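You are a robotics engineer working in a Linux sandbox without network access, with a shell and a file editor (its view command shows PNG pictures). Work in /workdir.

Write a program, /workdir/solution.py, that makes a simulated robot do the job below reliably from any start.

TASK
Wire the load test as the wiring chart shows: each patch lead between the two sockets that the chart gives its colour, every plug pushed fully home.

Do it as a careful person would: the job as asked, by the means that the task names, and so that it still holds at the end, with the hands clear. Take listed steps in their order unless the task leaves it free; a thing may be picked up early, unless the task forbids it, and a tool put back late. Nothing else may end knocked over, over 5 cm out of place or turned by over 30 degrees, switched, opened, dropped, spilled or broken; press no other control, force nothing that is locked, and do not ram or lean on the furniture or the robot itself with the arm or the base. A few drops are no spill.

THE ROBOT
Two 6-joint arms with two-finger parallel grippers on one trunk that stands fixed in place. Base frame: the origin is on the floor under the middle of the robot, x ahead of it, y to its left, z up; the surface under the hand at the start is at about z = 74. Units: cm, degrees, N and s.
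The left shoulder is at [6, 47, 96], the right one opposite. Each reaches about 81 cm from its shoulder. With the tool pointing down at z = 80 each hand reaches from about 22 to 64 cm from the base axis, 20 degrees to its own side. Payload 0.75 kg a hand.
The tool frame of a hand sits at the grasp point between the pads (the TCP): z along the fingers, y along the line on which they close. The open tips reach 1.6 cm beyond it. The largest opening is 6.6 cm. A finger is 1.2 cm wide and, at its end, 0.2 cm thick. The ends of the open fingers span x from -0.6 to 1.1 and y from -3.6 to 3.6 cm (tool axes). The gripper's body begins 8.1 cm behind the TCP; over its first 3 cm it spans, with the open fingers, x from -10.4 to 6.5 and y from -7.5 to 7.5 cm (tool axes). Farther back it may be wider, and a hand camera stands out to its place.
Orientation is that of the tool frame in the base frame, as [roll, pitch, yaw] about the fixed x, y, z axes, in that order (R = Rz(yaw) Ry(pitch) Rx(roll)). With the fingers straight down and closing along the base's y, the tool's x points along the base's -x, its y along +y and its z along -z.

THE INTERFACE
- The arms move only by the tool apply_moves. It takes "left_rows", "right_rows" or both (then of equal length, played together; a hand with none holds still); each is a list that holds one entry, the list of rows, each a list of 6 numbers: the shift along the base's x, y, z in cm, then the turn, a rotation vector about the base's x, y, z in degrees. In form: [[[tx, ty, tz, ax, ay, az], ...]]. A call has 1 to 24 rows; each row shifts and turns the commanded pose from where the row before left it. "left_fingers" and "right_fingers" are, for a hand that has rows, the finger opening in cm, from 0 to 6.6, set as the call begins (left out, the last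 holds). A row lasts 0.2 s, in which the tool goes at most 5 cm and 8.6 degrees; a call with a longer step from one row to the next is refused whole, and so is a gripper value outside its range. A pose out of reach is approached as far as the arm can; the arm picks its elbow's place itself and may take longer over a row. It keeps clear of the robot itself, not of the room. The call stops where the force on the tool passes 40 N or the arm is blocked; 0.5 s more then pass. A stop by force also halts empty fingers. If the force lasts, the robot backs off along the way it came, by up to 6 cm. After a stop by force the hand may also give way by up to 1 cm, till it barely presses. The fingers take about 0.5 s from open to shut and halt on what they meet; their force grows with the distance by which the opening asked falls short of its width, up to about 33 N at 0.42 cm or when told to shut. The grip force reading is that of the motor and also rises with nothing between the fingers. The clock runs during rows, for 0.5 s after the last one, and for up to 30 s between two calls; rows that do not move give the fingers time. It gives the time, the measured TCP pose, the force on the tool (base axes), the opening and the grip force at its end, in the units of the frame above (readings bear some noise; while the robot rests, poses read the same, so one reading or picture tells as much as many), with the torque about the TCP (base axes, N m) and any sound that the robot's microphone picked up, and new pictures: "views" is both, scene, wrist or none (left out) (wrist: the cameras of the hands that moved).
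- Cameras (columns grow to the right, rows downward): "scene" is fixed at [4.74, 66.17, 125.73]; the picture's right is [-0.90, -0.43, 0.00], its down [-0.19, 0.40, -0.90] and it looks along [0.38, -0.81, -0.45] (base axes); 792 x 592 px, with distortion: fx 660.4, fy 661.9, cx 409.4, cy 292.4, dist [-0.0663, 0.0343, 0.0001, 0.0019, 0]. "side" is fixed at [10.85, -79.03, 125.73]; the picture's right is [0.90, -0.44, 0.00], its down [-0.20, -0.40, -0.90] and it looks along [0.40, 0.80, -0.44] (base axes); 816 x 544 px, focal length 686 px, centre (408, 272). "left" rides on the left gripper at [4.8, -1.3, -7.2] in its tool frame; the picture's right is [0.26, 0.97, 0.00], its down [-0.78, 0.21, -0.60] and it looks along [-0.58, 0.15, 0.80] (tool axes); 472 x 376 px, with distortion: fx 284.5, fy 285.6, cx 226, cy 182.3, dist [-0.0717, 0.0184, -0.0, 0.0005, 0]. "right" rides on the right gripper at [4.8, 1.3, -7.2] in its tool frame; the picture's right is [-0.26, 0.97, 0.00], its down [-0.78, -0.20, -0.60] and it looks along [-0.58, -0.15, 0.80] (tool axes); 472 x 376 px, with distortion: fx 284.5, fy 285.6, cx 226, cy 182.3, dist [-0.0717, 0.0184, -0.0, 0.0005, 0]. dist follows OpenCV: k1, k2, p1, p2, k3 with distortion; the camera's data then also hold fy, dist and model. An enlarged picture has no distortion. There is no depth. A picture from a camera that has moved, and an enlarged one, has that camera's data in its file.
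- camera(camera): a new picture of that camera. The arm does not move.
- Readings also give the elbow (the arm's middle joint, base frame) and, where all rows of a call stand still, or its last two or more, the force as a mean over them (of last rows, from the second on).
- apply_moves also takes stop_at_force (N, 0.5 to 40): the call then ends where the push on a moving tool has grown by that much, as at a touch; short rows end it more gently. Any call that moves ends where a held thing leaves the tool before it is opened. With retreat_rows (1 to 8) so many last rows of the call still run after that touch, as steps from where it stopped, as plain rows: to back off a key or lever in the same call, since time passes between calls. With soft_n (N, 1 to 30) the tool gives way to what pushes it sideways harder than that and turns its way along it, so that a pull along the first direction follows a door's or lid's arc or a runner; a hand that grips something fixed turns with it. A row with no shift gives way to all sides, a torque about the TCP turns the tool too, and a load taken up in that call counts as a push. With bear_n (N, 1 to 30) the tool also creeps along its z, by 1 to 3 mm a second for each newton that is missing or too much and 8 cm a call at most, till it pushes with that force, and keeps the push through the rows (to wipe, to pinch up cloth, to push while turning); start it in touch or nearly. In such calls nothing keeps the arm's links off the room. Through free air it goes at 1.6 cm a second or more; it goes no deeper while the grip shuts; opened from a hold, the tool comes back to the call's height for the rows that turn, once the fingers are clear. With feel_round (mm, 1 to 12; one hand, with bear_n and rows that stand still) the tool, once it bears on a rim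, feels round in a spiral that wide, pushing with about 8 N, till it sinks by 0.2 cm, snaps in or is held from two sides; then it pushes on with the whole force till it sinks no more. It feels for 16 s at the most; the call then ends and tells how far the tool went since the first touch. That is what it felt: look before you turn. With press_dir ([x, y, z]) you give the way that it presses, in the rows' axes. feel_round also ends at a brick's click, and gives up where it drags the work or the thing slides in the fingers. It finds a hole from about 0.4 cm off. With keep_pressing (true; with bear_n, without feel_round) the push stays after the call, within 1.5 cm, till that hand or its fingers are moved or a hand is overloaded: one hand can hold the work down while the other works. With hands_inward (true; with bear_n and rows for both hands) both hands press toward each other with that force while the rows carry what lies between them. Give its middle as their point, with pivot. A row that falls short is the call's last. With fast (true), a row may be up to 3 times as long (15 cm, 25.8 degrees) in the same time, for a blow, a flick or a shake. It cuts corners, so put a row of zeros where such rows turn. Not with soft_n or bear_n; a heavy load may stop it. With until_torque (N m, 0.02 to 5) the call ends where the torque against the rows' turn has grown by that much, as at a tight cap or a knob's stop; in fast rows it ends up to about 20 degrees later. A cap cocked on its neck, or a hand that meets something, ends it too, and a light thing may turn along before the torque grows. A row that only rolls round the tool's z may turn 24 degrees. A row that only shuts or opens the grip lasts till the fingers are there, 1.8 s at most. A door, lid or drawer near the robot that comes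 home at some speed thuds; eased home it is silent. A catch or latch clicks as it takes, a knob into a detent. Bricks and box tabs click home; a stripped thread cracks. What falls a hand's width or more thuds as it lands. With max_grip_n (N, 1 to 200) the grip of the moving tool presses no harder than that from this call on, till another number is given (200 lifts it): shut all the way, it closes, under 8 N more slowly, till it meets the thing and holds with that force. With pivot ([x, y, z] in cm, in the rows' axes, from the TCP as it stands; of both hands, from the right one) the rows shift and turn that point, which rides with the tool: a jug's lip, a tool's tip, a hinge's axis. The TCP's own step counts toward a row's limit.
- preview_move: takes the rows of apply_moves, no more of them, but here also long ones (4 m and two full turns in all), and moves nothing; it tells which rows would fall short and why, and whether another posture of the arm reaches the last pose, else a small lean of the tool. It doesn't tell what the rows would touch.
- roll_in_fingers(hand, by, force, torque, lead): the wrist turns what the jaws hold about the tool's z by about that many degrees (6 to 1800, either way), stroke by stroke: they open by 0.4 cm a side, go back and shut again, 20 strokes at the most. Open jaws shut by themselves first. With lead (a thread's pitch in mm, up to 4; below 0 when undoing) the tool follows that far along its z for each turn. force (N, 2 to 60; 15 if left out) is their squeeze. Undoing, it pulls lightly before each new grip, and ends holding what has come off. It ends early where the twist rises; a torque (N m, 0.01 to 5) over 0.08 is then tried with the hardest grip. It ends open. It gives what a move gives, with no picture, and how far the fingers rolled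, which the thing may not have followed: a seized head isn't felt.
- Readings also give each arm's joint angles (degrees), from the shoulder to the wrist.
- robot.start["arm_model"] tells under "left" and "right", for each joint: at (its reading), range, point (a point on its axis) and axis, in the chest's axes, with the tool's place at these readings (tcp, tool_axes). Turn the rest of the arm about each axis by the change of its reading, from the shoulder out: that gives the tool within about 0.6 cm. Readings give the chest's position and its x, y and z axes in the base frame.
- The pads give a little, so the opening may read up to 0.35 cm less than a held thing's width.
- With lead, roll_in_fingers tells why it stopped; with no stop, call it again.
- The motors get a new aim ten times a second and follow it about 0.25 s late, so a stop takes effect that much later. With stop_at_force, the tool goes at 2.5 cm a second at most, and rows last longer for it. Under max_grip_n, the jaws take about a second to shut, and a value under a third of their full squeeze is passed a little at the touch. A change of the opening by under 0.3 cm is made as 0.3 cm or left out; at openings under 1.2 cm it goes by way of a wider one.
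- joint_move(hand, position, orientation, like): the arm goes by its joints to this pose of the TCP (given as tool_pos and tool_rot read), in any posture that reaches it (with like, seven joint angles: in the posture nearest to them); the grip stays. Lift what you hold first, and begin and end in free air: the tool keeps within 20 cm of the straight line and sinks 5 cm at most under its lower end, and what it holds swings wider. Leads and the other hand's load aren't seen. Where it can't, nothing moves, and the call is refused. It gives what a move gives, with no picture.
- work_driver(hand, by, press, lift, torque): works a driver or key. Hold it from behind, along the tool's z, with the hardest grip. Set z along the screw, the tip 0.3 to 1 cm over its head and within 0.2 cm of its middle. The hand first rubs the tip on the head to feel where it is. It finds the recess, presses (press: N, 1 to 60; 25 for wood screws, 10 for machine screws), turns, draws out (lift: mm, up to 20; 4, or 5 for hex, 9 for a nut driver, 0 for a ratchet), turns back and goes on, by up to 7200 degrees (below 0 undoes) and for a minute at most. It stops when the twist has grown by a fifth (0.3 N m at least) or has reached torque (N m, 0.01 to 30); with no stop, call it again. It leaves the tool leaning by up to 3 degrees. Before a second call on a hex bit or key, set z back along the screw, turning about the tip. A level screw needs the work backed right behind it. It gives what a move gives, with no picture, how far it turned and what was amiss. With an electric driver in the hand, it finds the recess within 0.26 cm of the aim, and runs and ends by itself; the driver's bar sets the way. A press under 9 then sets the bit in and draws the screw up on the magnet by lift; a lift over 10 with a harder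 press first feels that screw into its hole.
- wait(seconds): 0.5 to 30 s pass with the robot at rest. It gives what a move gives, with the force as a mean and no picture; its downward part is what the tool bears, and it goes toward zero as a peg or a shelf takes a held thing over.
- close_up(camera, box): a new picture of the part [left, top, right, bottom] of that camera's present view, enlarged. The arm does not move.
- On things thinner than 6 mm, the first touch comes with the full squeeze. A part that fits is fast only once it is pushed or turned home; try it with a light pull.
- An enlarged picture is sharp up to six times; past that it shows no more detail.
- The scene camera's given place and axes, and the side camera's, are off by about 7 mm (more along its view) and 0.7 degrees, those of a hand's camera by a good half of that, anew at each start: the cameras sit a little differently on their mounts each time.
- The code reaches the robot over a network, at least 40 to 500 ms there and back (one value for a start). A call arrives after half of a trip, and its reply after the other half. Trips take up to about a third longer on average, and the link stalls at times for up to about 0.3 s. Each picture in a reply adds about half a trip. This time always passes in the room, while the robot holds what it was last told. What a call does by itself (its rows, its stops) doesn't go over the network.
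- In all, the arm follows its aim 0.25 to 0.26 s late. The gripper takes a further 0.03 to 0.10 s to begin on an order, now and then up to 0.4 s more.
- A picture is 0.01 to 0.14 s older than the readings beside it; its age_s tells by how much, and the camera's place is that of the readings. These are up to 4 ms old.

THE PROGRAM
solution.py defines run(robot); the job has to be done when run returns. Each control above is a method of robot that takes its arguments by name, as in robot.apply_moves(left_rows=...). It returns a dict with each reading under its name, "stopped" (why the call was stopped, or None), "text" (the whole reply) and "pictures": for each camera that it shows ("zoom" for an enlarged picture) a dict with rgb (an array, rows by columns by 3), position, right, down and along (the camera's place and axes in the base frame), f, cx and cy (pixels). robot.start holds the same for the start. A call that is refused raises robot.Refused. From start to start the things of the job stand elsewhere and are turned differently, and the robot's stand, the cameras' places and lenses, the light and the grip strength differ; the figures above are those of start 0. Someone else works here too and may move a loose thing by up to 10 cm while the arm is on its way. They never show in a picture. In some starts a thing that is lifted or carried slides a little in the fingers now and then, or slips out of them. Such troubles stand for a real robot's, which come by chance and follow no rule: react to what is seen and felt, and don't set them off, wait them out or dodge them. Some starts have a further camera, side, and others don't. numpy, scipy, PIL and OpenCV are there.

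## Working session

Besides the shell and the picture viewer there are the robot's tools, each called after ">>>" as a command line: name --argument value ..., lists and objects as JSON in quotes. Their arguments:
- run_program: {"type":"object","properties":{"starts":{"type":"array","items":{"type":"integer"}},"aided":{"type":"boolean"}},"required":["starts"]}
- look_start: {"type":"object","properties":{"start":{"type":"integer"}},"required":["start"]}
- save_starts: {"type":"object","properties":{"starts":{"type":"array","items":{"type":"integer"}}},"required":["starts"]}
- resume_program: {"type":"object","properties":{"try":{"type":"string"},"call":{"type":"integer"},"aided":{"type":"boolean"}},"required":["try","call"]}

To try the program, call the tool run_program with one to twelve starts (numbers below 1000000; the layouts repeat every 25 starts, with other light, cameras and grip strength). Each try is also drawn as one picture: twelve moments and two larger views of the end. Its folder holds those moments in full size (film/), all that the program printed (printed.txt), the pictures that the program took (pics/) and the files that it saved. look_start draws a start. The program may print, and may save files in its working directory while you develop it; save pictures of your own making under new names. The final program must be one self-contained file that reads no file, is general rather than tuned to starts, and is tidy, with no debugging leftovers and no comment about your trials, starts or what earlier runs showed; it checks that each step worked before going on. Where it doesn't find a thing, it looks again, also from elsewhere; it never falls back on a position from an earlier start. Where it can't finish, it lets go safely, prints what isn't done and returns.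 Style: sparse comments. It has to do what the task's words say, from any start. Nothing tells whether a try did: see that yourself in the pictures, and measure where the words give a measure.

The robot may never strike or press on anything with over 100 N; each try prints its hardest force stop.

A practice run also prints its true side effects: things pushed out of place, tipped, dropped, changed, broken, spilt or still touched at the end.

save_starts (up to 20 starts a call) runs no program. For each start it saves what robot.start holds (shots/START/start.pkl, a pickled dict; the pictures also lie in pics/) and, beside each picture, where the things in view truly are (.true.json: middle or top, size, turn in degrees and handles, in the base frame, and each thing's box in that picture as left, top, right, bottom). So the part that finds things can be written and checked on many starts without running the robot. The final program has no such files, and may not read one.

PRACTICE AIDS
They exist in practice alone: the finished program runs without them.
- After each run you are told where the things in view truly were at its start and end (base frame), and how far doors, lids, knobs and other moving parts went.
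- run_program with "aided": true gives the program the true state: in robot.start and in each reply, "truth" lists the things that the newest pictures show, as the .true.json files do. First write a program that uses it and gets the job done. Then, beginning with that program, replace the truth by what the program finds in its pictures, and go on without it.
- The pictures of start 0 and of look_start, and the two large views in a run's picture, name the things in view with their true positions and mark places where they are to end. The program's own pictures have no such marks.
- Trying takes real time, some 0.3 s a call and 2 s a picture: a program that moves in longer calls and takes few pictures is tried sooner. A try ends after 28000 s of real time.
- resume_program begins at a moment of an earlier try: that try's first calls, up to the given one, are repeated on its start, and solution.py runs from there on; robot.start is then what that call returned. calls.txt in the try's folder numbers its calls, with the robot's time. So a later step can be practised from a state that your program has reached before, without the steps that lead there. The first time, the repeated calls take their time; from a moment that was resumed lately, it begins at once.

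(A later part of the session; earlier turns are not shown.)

View /workdir/v/a.png

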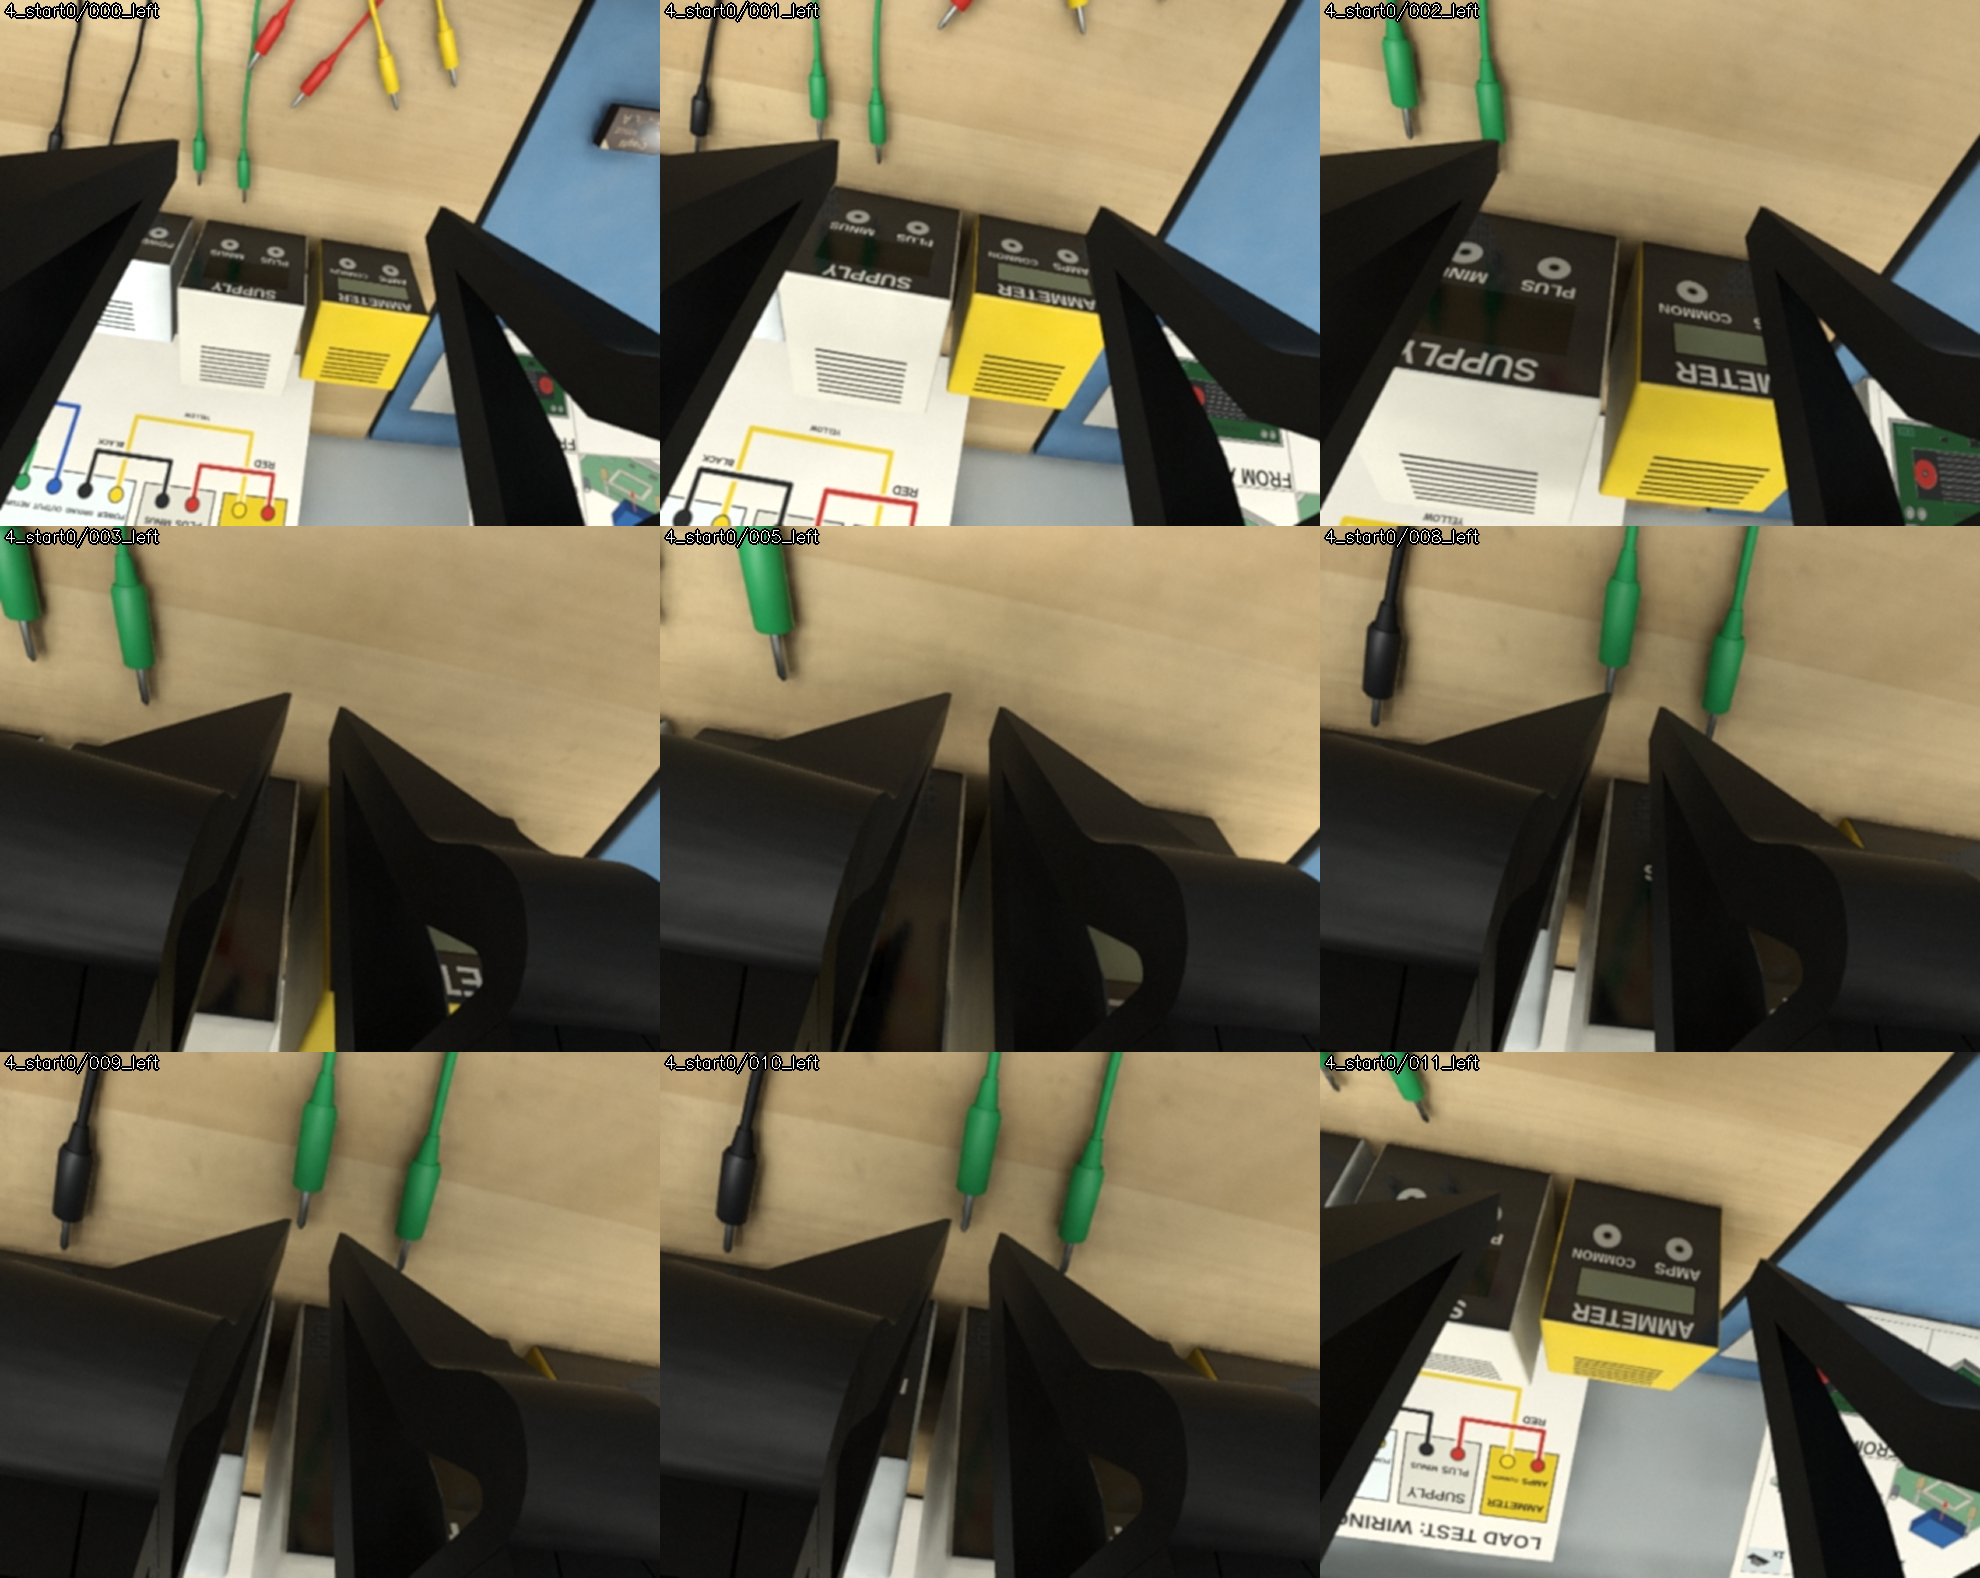

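```bash
cd /workdir; R=runs/004_start0/pics; python3 dev/mont.py v/a.png 3 660x526 $R/004_zoom.png $R/012_zoom.png $R/013_left.png $R/014_zoom.png $R/015_zoom.png $R/005_scene.png; cat $R/014_zoom.json $R/015_zoom.json
```

```text
{"position": [10.85, -79.03, 125.73], "right": [0.896, -0.444, 0.0], "down": [-0.196, -0.3955, -0.8973], "along": [0.3984, 0.804, -0.4414], "f": 2663.6, "cx": -104.9, "cy": -69.9, "age_s": 0.049}{"position": [10.85, -79.03, 125.73], "right": [0.896, -0.444, 0.0], "down": [-0.196, -0.3955, -0.8973], "along": [0.3984, 0.804, -0.4414], "f": 6215.1, "cx": 299.2, "cy": -435.2, "age_s": 0.02}
```

View /workdir/v/a.png

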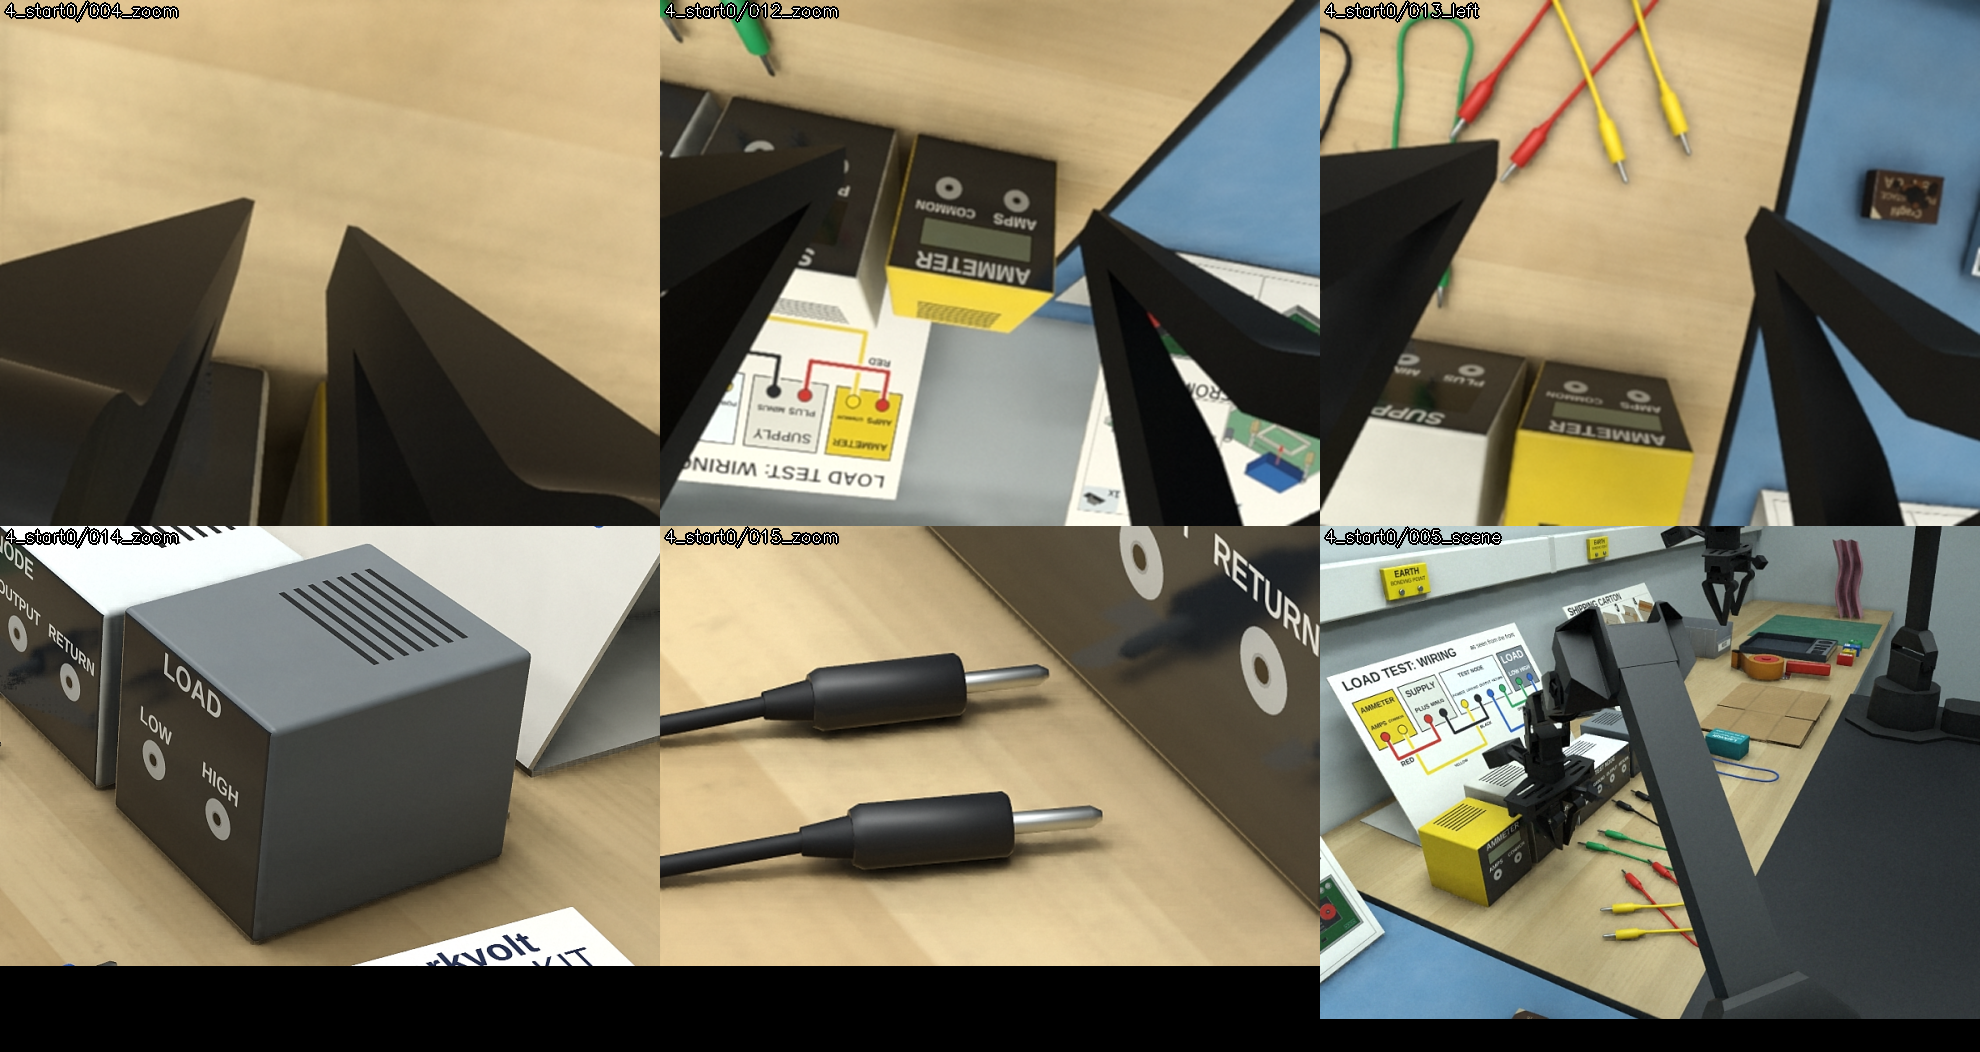

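View /workdir/runs/004_start0/film.png

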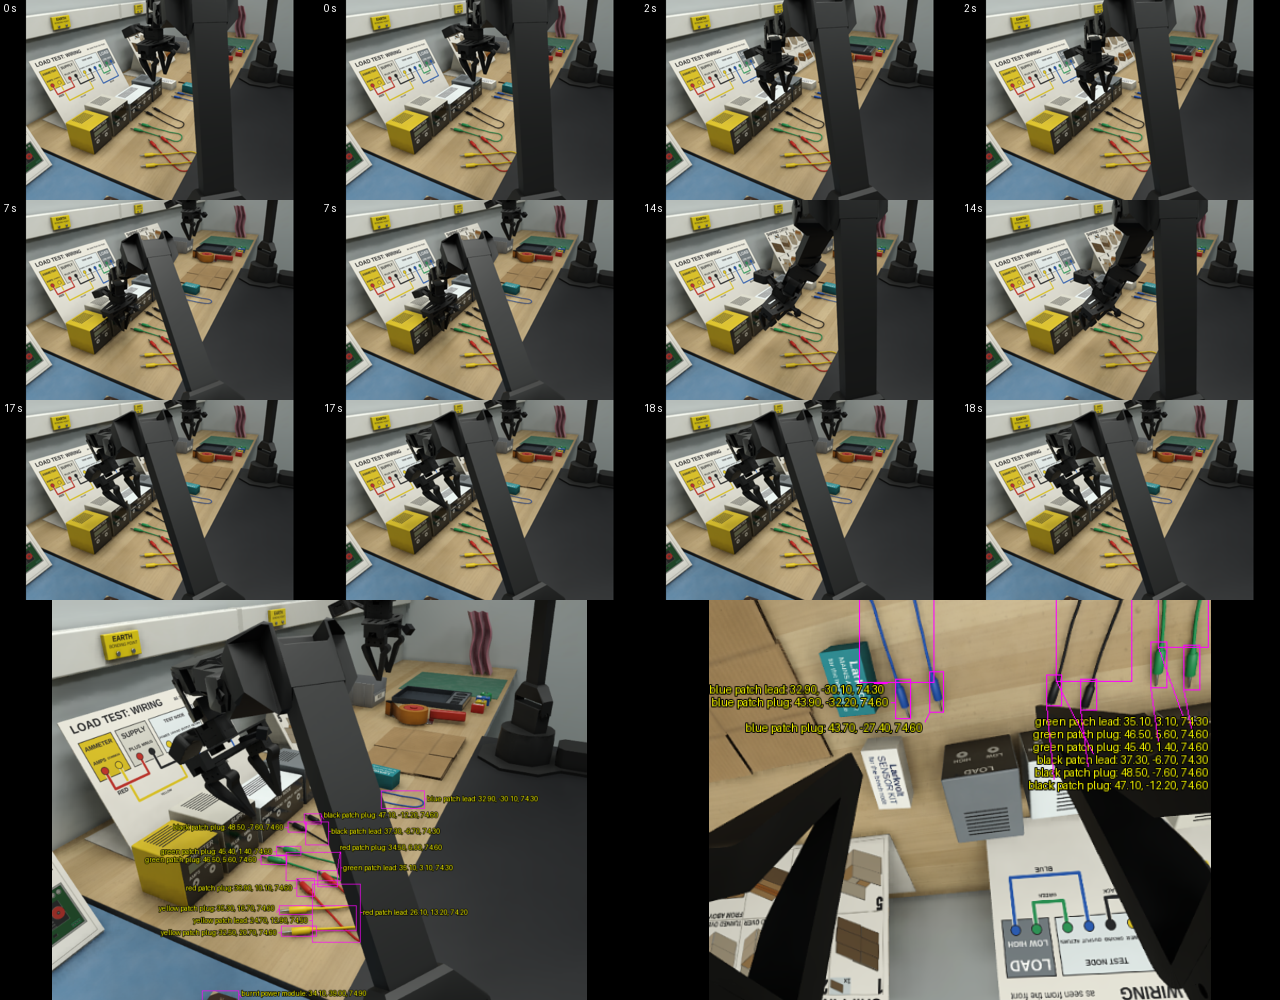

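```bash
cd /workdir; cat > dev/truth.py <<'E'
import json,glob,numpy as np
def things(s):
    seen={}
    for f in glob.glob(f'/workdir/shots/{s}/pics/*.true.json'):
        for t in json.load(open(f))['things']:
            seen[(t['name'],tuple(t['centre']))]=t
    return list(seen.values())
E
python3 - <<'E'
import sys; sys.path.insert(0,'dev')
from truth import *
for s in range(25):
    T=things(s)
    o=[(t['name'][:5],t['centre'],t['yaw']) for t in T if 'patch' not in t['name']]
    pl=sorted([(t['name'][:3],t['centre'][0],t['centre'][1],int(t['yaw']+90)) for t in T if 'plug' in t['name']],key=lambda a:-a[2])
    print(s,o,' '.join('%s(%.0f,%.0f,%d)'%p for p in pl), max(t['centre'][2] for t in T if 'plug' in t['name']))
E
python3 dev/mont.py v/a.png 5 400x319 $(for i in $(seq 0 19); do echo shots/$i/pics/000_left.png; done)
```

```text
0 [('mains', [39.1, -37.5, 76.0], -6.0)] yel(32,21,33) yel(35,17,30) red(37,10,-29) red(34,6,-26) gre(46,6,6) gre(45,1,2) bla(48,-8,-15) bla(47,-12,-18) blu(44,-27,1) blu(44,-32,1) 74.6
1 [('mains', [39.1, -32.5, 76.0], -6.0)] yel(40,26,-8) yel(39,21,-8) red(42,16,23) red(44,11,27) gre(41,6,-21) gre(38,1,-34) bla(47,-5,-3) bla(46,-10,-3) blu(42,-20,12) blu(43,-25,12) 74.6
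2 [('burnt', [34.1, 39.0, 74.9], -84.0)] yel(44,21,-34) yel(41,17,-34) red(45,9,22) red(47,5,22) gre(42,-1,12) gre(42,-6,12) bla(44,-11,27) bla(47,-15,31) blu(43,-20,7) blu(43,-24,1) 74.6
3 [('burnt', [34.1, 49.0, 74.9], -84.0)] yel(39,34,6) yel(40,29,6) red(39,22,0) red(39,17,0) gre(46,12,32) gre(49,8,32) bla(38,2,-27) bla(36,-2,-27) blu(43,-13,22) blu(44,-18,22) 74.6
4 [('mains', [39.1, -37.5, 76.0], -6.0)] yel(42,24,-17) yel(40,19,-17) red(47,8,-1) red(46,4,-1) bla(37,-11,25) gre(49,-11,2) bla(39,-16,25) gre(49,-16,2) blu(43,-22,1) blu(43,-27,1) 74.6
5 [('mains', [39.1, -37.5, 76.0], -6.0)] yel(38,21,24) yel(40,17,24) red(46,10,-3) red(46,6,-3) gre(38,-0,-12) bla(48,-4,-9) gre(37,-5,-14) bla(47,-9,-9) blu(42,-18,12) blu(43,-23,12) 74.6
6 [('mains', [39.1, -27.5, 76.0], -6.0)] yel(42,31,9) yel(43,26,8) red(40,20,-19) red(39,16,-15) bla(46,10,-5) gre(36,10,21) bla(46,5,-5) gre(38,5,21) blu(38,-10,-15) blu(37,-15,-15) 74.6
7 [('mains', [39.1, -37.5, 76.0], -6.0)] yel(43,24,-30) yel(40,20,-30) red(37,11,7) red(38,6,7) gre(45,6,32) gre(47,2,32) bla(41,-11,-14) bla(40,-15,-14) blu(40,-21,-30) blu(38,-25,-30) 74.6
8 [('mains', [39.1, -37.5, 76.0], -6.0)] yel(41,22,4) yel(40,19,5) red(40,13,-23) red(39,9,-22) gre(44,0,29) gre(47,-4,29) bla(40,-11,-2) bla(40,-16,-5) blu(44,-25,30) blu(46,-29,30) 74.6
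9 [('burnt', [34.1, 39.0, 74.9], -84.0)] yel(44,22,-34) yel(41,18,-34) red(36,11,19) red(37,7,25) gre(44,-1,-13) gre(43,-6,-16) bla(40,-11,-8) bla(40,-16,-8) blu(36,-19,-4) blu(36,-24,-4) 74.6
10 [('burnt', [34.1, 39.0, 74.9], -84.0)] yel(45,23,15) yel(46,19,15) red(40,11,12) red(41,6,12) gre(43,1,25) gre(45,-3,25) bla(43,-10,7) bla(44,-14,-2) blu(45,-22,-39) blu(42,-26,-38) 74.6
11 [('mains', [39.1, -47.5, 76.0], -6.0)] yel(37,12,21) red(47,9,-13) yel(39,8,21) red(46,4,-13) gre(44,-5,2) gre(44,-10,2) bla(45,-16,7) bla(46,-21,7) blu(44,-37,-6) blu(43,-42,-6) 74.6
12 [('mains', [39.1, -37.5, 76.0], -6.0)] yel(40,19,2) yel(40,15,-3) red(38,11,2) red(38,6,-3) gre(40,1,-17) gre(38,-4,-16) bla(46,-6,-6) bla(46,-10,-6) blu(45,-19,12) blu(46,-24,12) 74.6
13 [('mains', [39.1, -37.5, 76.0], -6.0)] yel(42,26,16) yel(44,22,16) red(45,13,13) red(46,9,13) gre(43,-1,-23) gre(41,-5,-23) bla(46,-9,-13) bla(45,-14,-13) blu(44,-18,-3) blu(44,-22,-3) 74.6
14 [('burnt', [34.1, 39.0, 74.9], -84.0)] yel(36,19,-17) yel(35,14,-17) red(42,12,15) red(44,8,18) gre(42,2,-14) gre(42,-3,-16) bla(45,-9,13) bla(46,-13,13) blu(44,-20,14) blu(45,-24,14) 74.6
15 [('burnt', [34.1, 39.0, 74.9], -84.0)] yel(40,23,22) yel(42,19,21) red(46,14,8) red(47,10,8) gre(42,2,9) gre(43,-3,9) bla(43,-9,-3) bla(42,-14,-3) blu(43,-25,6) blu(44,-30,6) 74.6
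16 [('mains', [39.1, -37.5, 76.0], -6.0)] yel(42,22,13) yel(43,18,13) red(44,9,22) red(46,5,22) gre(41,1,2) bla(49,-2,-2) gre(41,-4,0) bla(48,-7,-2) blu(47,-24,9) blu(48,-29,9) 74.6
17 [('mains', [39.1, -37.5, 76.0], -6.0)] yel(45,23,16) yel(46,18,16) red(44,14,9) red(44,9,9) gre(38,2,7) gre(38,-3,7) bla(46,-8,25) bla(48,-12,20) blu(42,-24,-23) blu(40,-29,-22) 74.6
18 [('mains', [39.1, -32.5, 76.0], -6.0)] yel(37,23,-13) yel(36,19,-10) red(43,18,6) red(43,13,4) gre(45,7,20) gre(46,3,20) bla(37,-5,16) bla(38,-10,11) blu(45,-16,-22) blu(43,-20,-21) 74.6
19 [('mains', [39.1, -47.5, 76.0], -6.0)] yel(39,15,28) yel(42,11,23) red(44,6,-17) red(43,1,-14) gre(43,-12,33) gre(46,-16,33) bla(40,-20,-12) bla(39,-25,-12) blu(41,-34,-3) blu(41,-39,-3) 74.6
20 [('burnt', [34.1, 49.0, 74.9], -84.0)] yel(37,30,-19) yel(36,25,-19) red(44,22,23) red(46,18,23) gre(38,11,24) gre(40,7,24) bla(47,4,22) bla(48,-0,22) blu(42,-15,-31) blu(39,-19,-31) 74.6
21 [('mains', [39.1, -37.5, 76.0], -6.0)] yel(42,24,-20) yel(40,19,-20) red(47,11,-9) red(47,7,-9) gre(40,2,-17) gre(38,-2,-17) bla(46,-6,25) bla(48,-10,25) blu(47,-24,15) blu(48,-29,15) 74.6
22 [('mains', [39.1, -37.5, 76.0], -6.0)] yel(37,22,-38) yel(34,18,-38) red(46,14,-13) red(44,9,-13) gre(42,1,-30) gre(40,-3,-30) bla(42,-8,11) bla(42,-12,11) blu(39,-23,-9) blu(38,-28,-9) 74.6
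23 [('burnt', [34.1, 39.0, 74.9], -84.0)] yel(44,24,13) yel(45,20,4) red(38,11,-6) red(39,7,-9) gre(44,2,0) gre(44,-3,0) bla(38,-10,0) blu(49,-11,-8) bla(38,-14,0) blu(48,-15,-8) 74.6
24 [('mains', [39.1, -27.5, 76.0], -6.0)] yel(39,29,8) yel(39,24,8) red(38,20,9) red(39,15,9) gre(42,10,37) gre(45,6,37) bla(39,-0,2) blu(47,-4,6) bla(39,-5,2) blu(47,-9,6) 74.6
```

View /workdir/v/a.png

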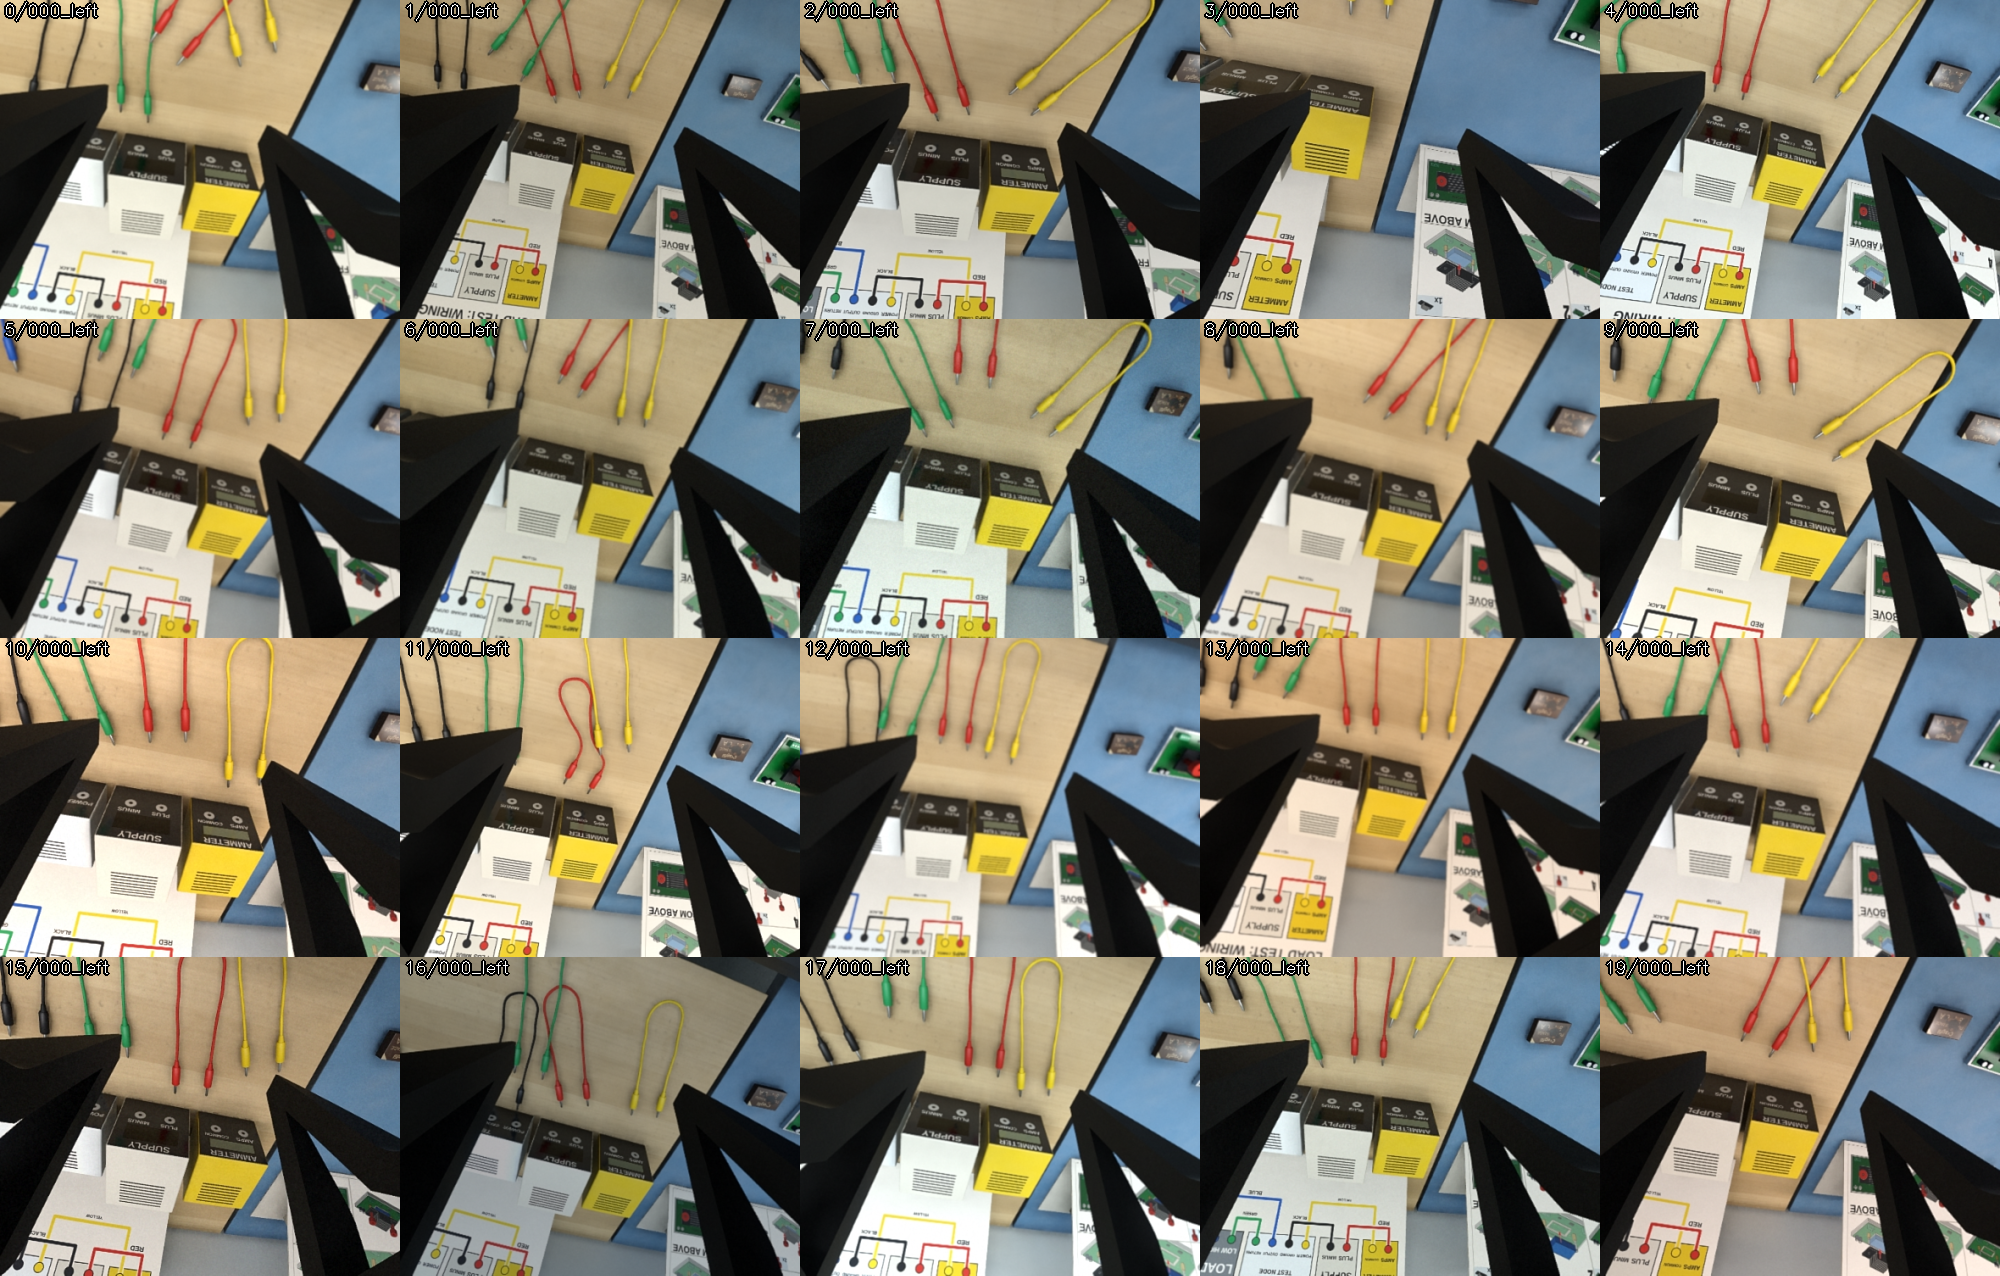

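```bash
cd /workdir; python3 - <<'E'
import cv2,sys
sys.path.insert(0,'dev')
from mont import montage
a=cv2.imread('shots/3/pics/000_scene.png')[200:460,380:760]
b=cv2.imread('shots/3/pics/000_side.png')
cv2.imwrite('v/a.png',np.vstack([cv2.resize(a,None,fx=4,fy=4,interpolation=cv2.INTER_CUBIC)]) if 0 else cv2.resize(a,None,fx=4,fy=4,interpolation=cv2.INTER_CUBIC))
E
python3 dev/mont.py v/b.png 4 500x333 $(for i in $(seq 0 15); do echo shots/$i/pics/000_side.png; done)
python3 - <<'E'
import pickle,numpy as np
for s in range(25):
    d=pickle.load(open(f'/workdir/shots/{s}/start.pkl','rb'))
    print(s,d['pictures']['scene']['position'],d['pictures']['side']['position'],d['right_tool_pos'])
E
```

```text
0 [  4.74  66.17 125.73] [ 10.85 -79.03 125.73] [35.05, -22.71, 107.19]
1 [  5.12  71.85 121.78] [  -1.25 -104.28  133.73] [32.14, -14.72, 105.42]
2 [ 11.69  71.29 124.01] [-11.79 135.77 154.33] [30.31, -18.31, 107.7]
3 [-19.48 -46.28 120.88] [-13.69 143.95 154.52] [27.94, -7.33, 105.66]
4 [ 17.22 -76.09 122.88] [  -1.67 -143.7   149.25] [35.53, -21.96, 102.69]
5 [  3.8   68.93 121.15] [ 11.83 -75.18 121.14] [36.13, -20.91, 102.08]
6 [ 17.32  70.65 142.28] [ 28.51 -68.57 121.89] [34.2, -8.48, 103.91]
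7 [ 22.64  68.72 136.34] [  3.03 -69.61 119.48] [29.45, -19.66, 109.06]
8 [  6.37 -68.39 138.07] [  7.37  68.91 120.44] [32.31, -14.18, 100.52]
9 [ 15.88 -76.32 115.64] [ 27.81  80.45 109.02] [31.67, -15.69, 105.47]
10 [ 15.3   75.73 109.27] [-18.06 194.28 130.74] [30.15, -18.7, 110.05]
11 [ 15.48  63.21 116.39] [ -1.2  -75.28 136.63] [43.88, -39.57, 101.22]
12 [ 20.99  56.25 149.45] [ 26.98 -82.92 105.39] [31.04, -17.0, 108.81]
13 [ 13.14 -75.85 124.61] [  1.27  72.42 124.59] [31.63, -15.72, 106.71]
14 [ 11.99 -77.25 121.1 ] [-10.91  99.31 132.53] [30.52, -17.89, 108.7]
15 [ 22.29 -70.14 140.61] [ 25.25  76.86 113.7 ] [31.54, -15.87, 106.36]
16 [ 10.64 -76.76 124.17] [ 34.79  73.83 127.67] [31.26, -16.53, 106.35]
17 [ 13.56  73.05 114.82] [ 18.73 -69.67 138.95] [43.72, -28.79, 102.31]
18 [ 13.14 -54.   150.34] [  4.38  73.18 123.44] [27.69, -8.19, 106.23]
19 [  0.27 -46.18 161.56] [ 21.58 -94.93 106.38] [41.93, -42.96, 110.08]
20 [ 16.38  73.43 139.2 ] [ 19.12 -70.29 119.76] [27.54, -8.69, 105.92]
21 [ 17.08  77.61 111.6 ] [ 25.64 -84.46 111.61] [35.4, -22.26, 104.86]
22 [ 20.77 -79.88 111.86] [ 24.03  78.54 111.74] [31.54, -16.04, 107.33]
23 [ 17.65 -62.8  145.23] [ 12.91  75.59 118.  ] [25.89, -12.82, 108.13]
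24 [  6.99  81.57 118.83] [-17.94 -49.13 118.83] [34.22, -8.32, 101.5]
```

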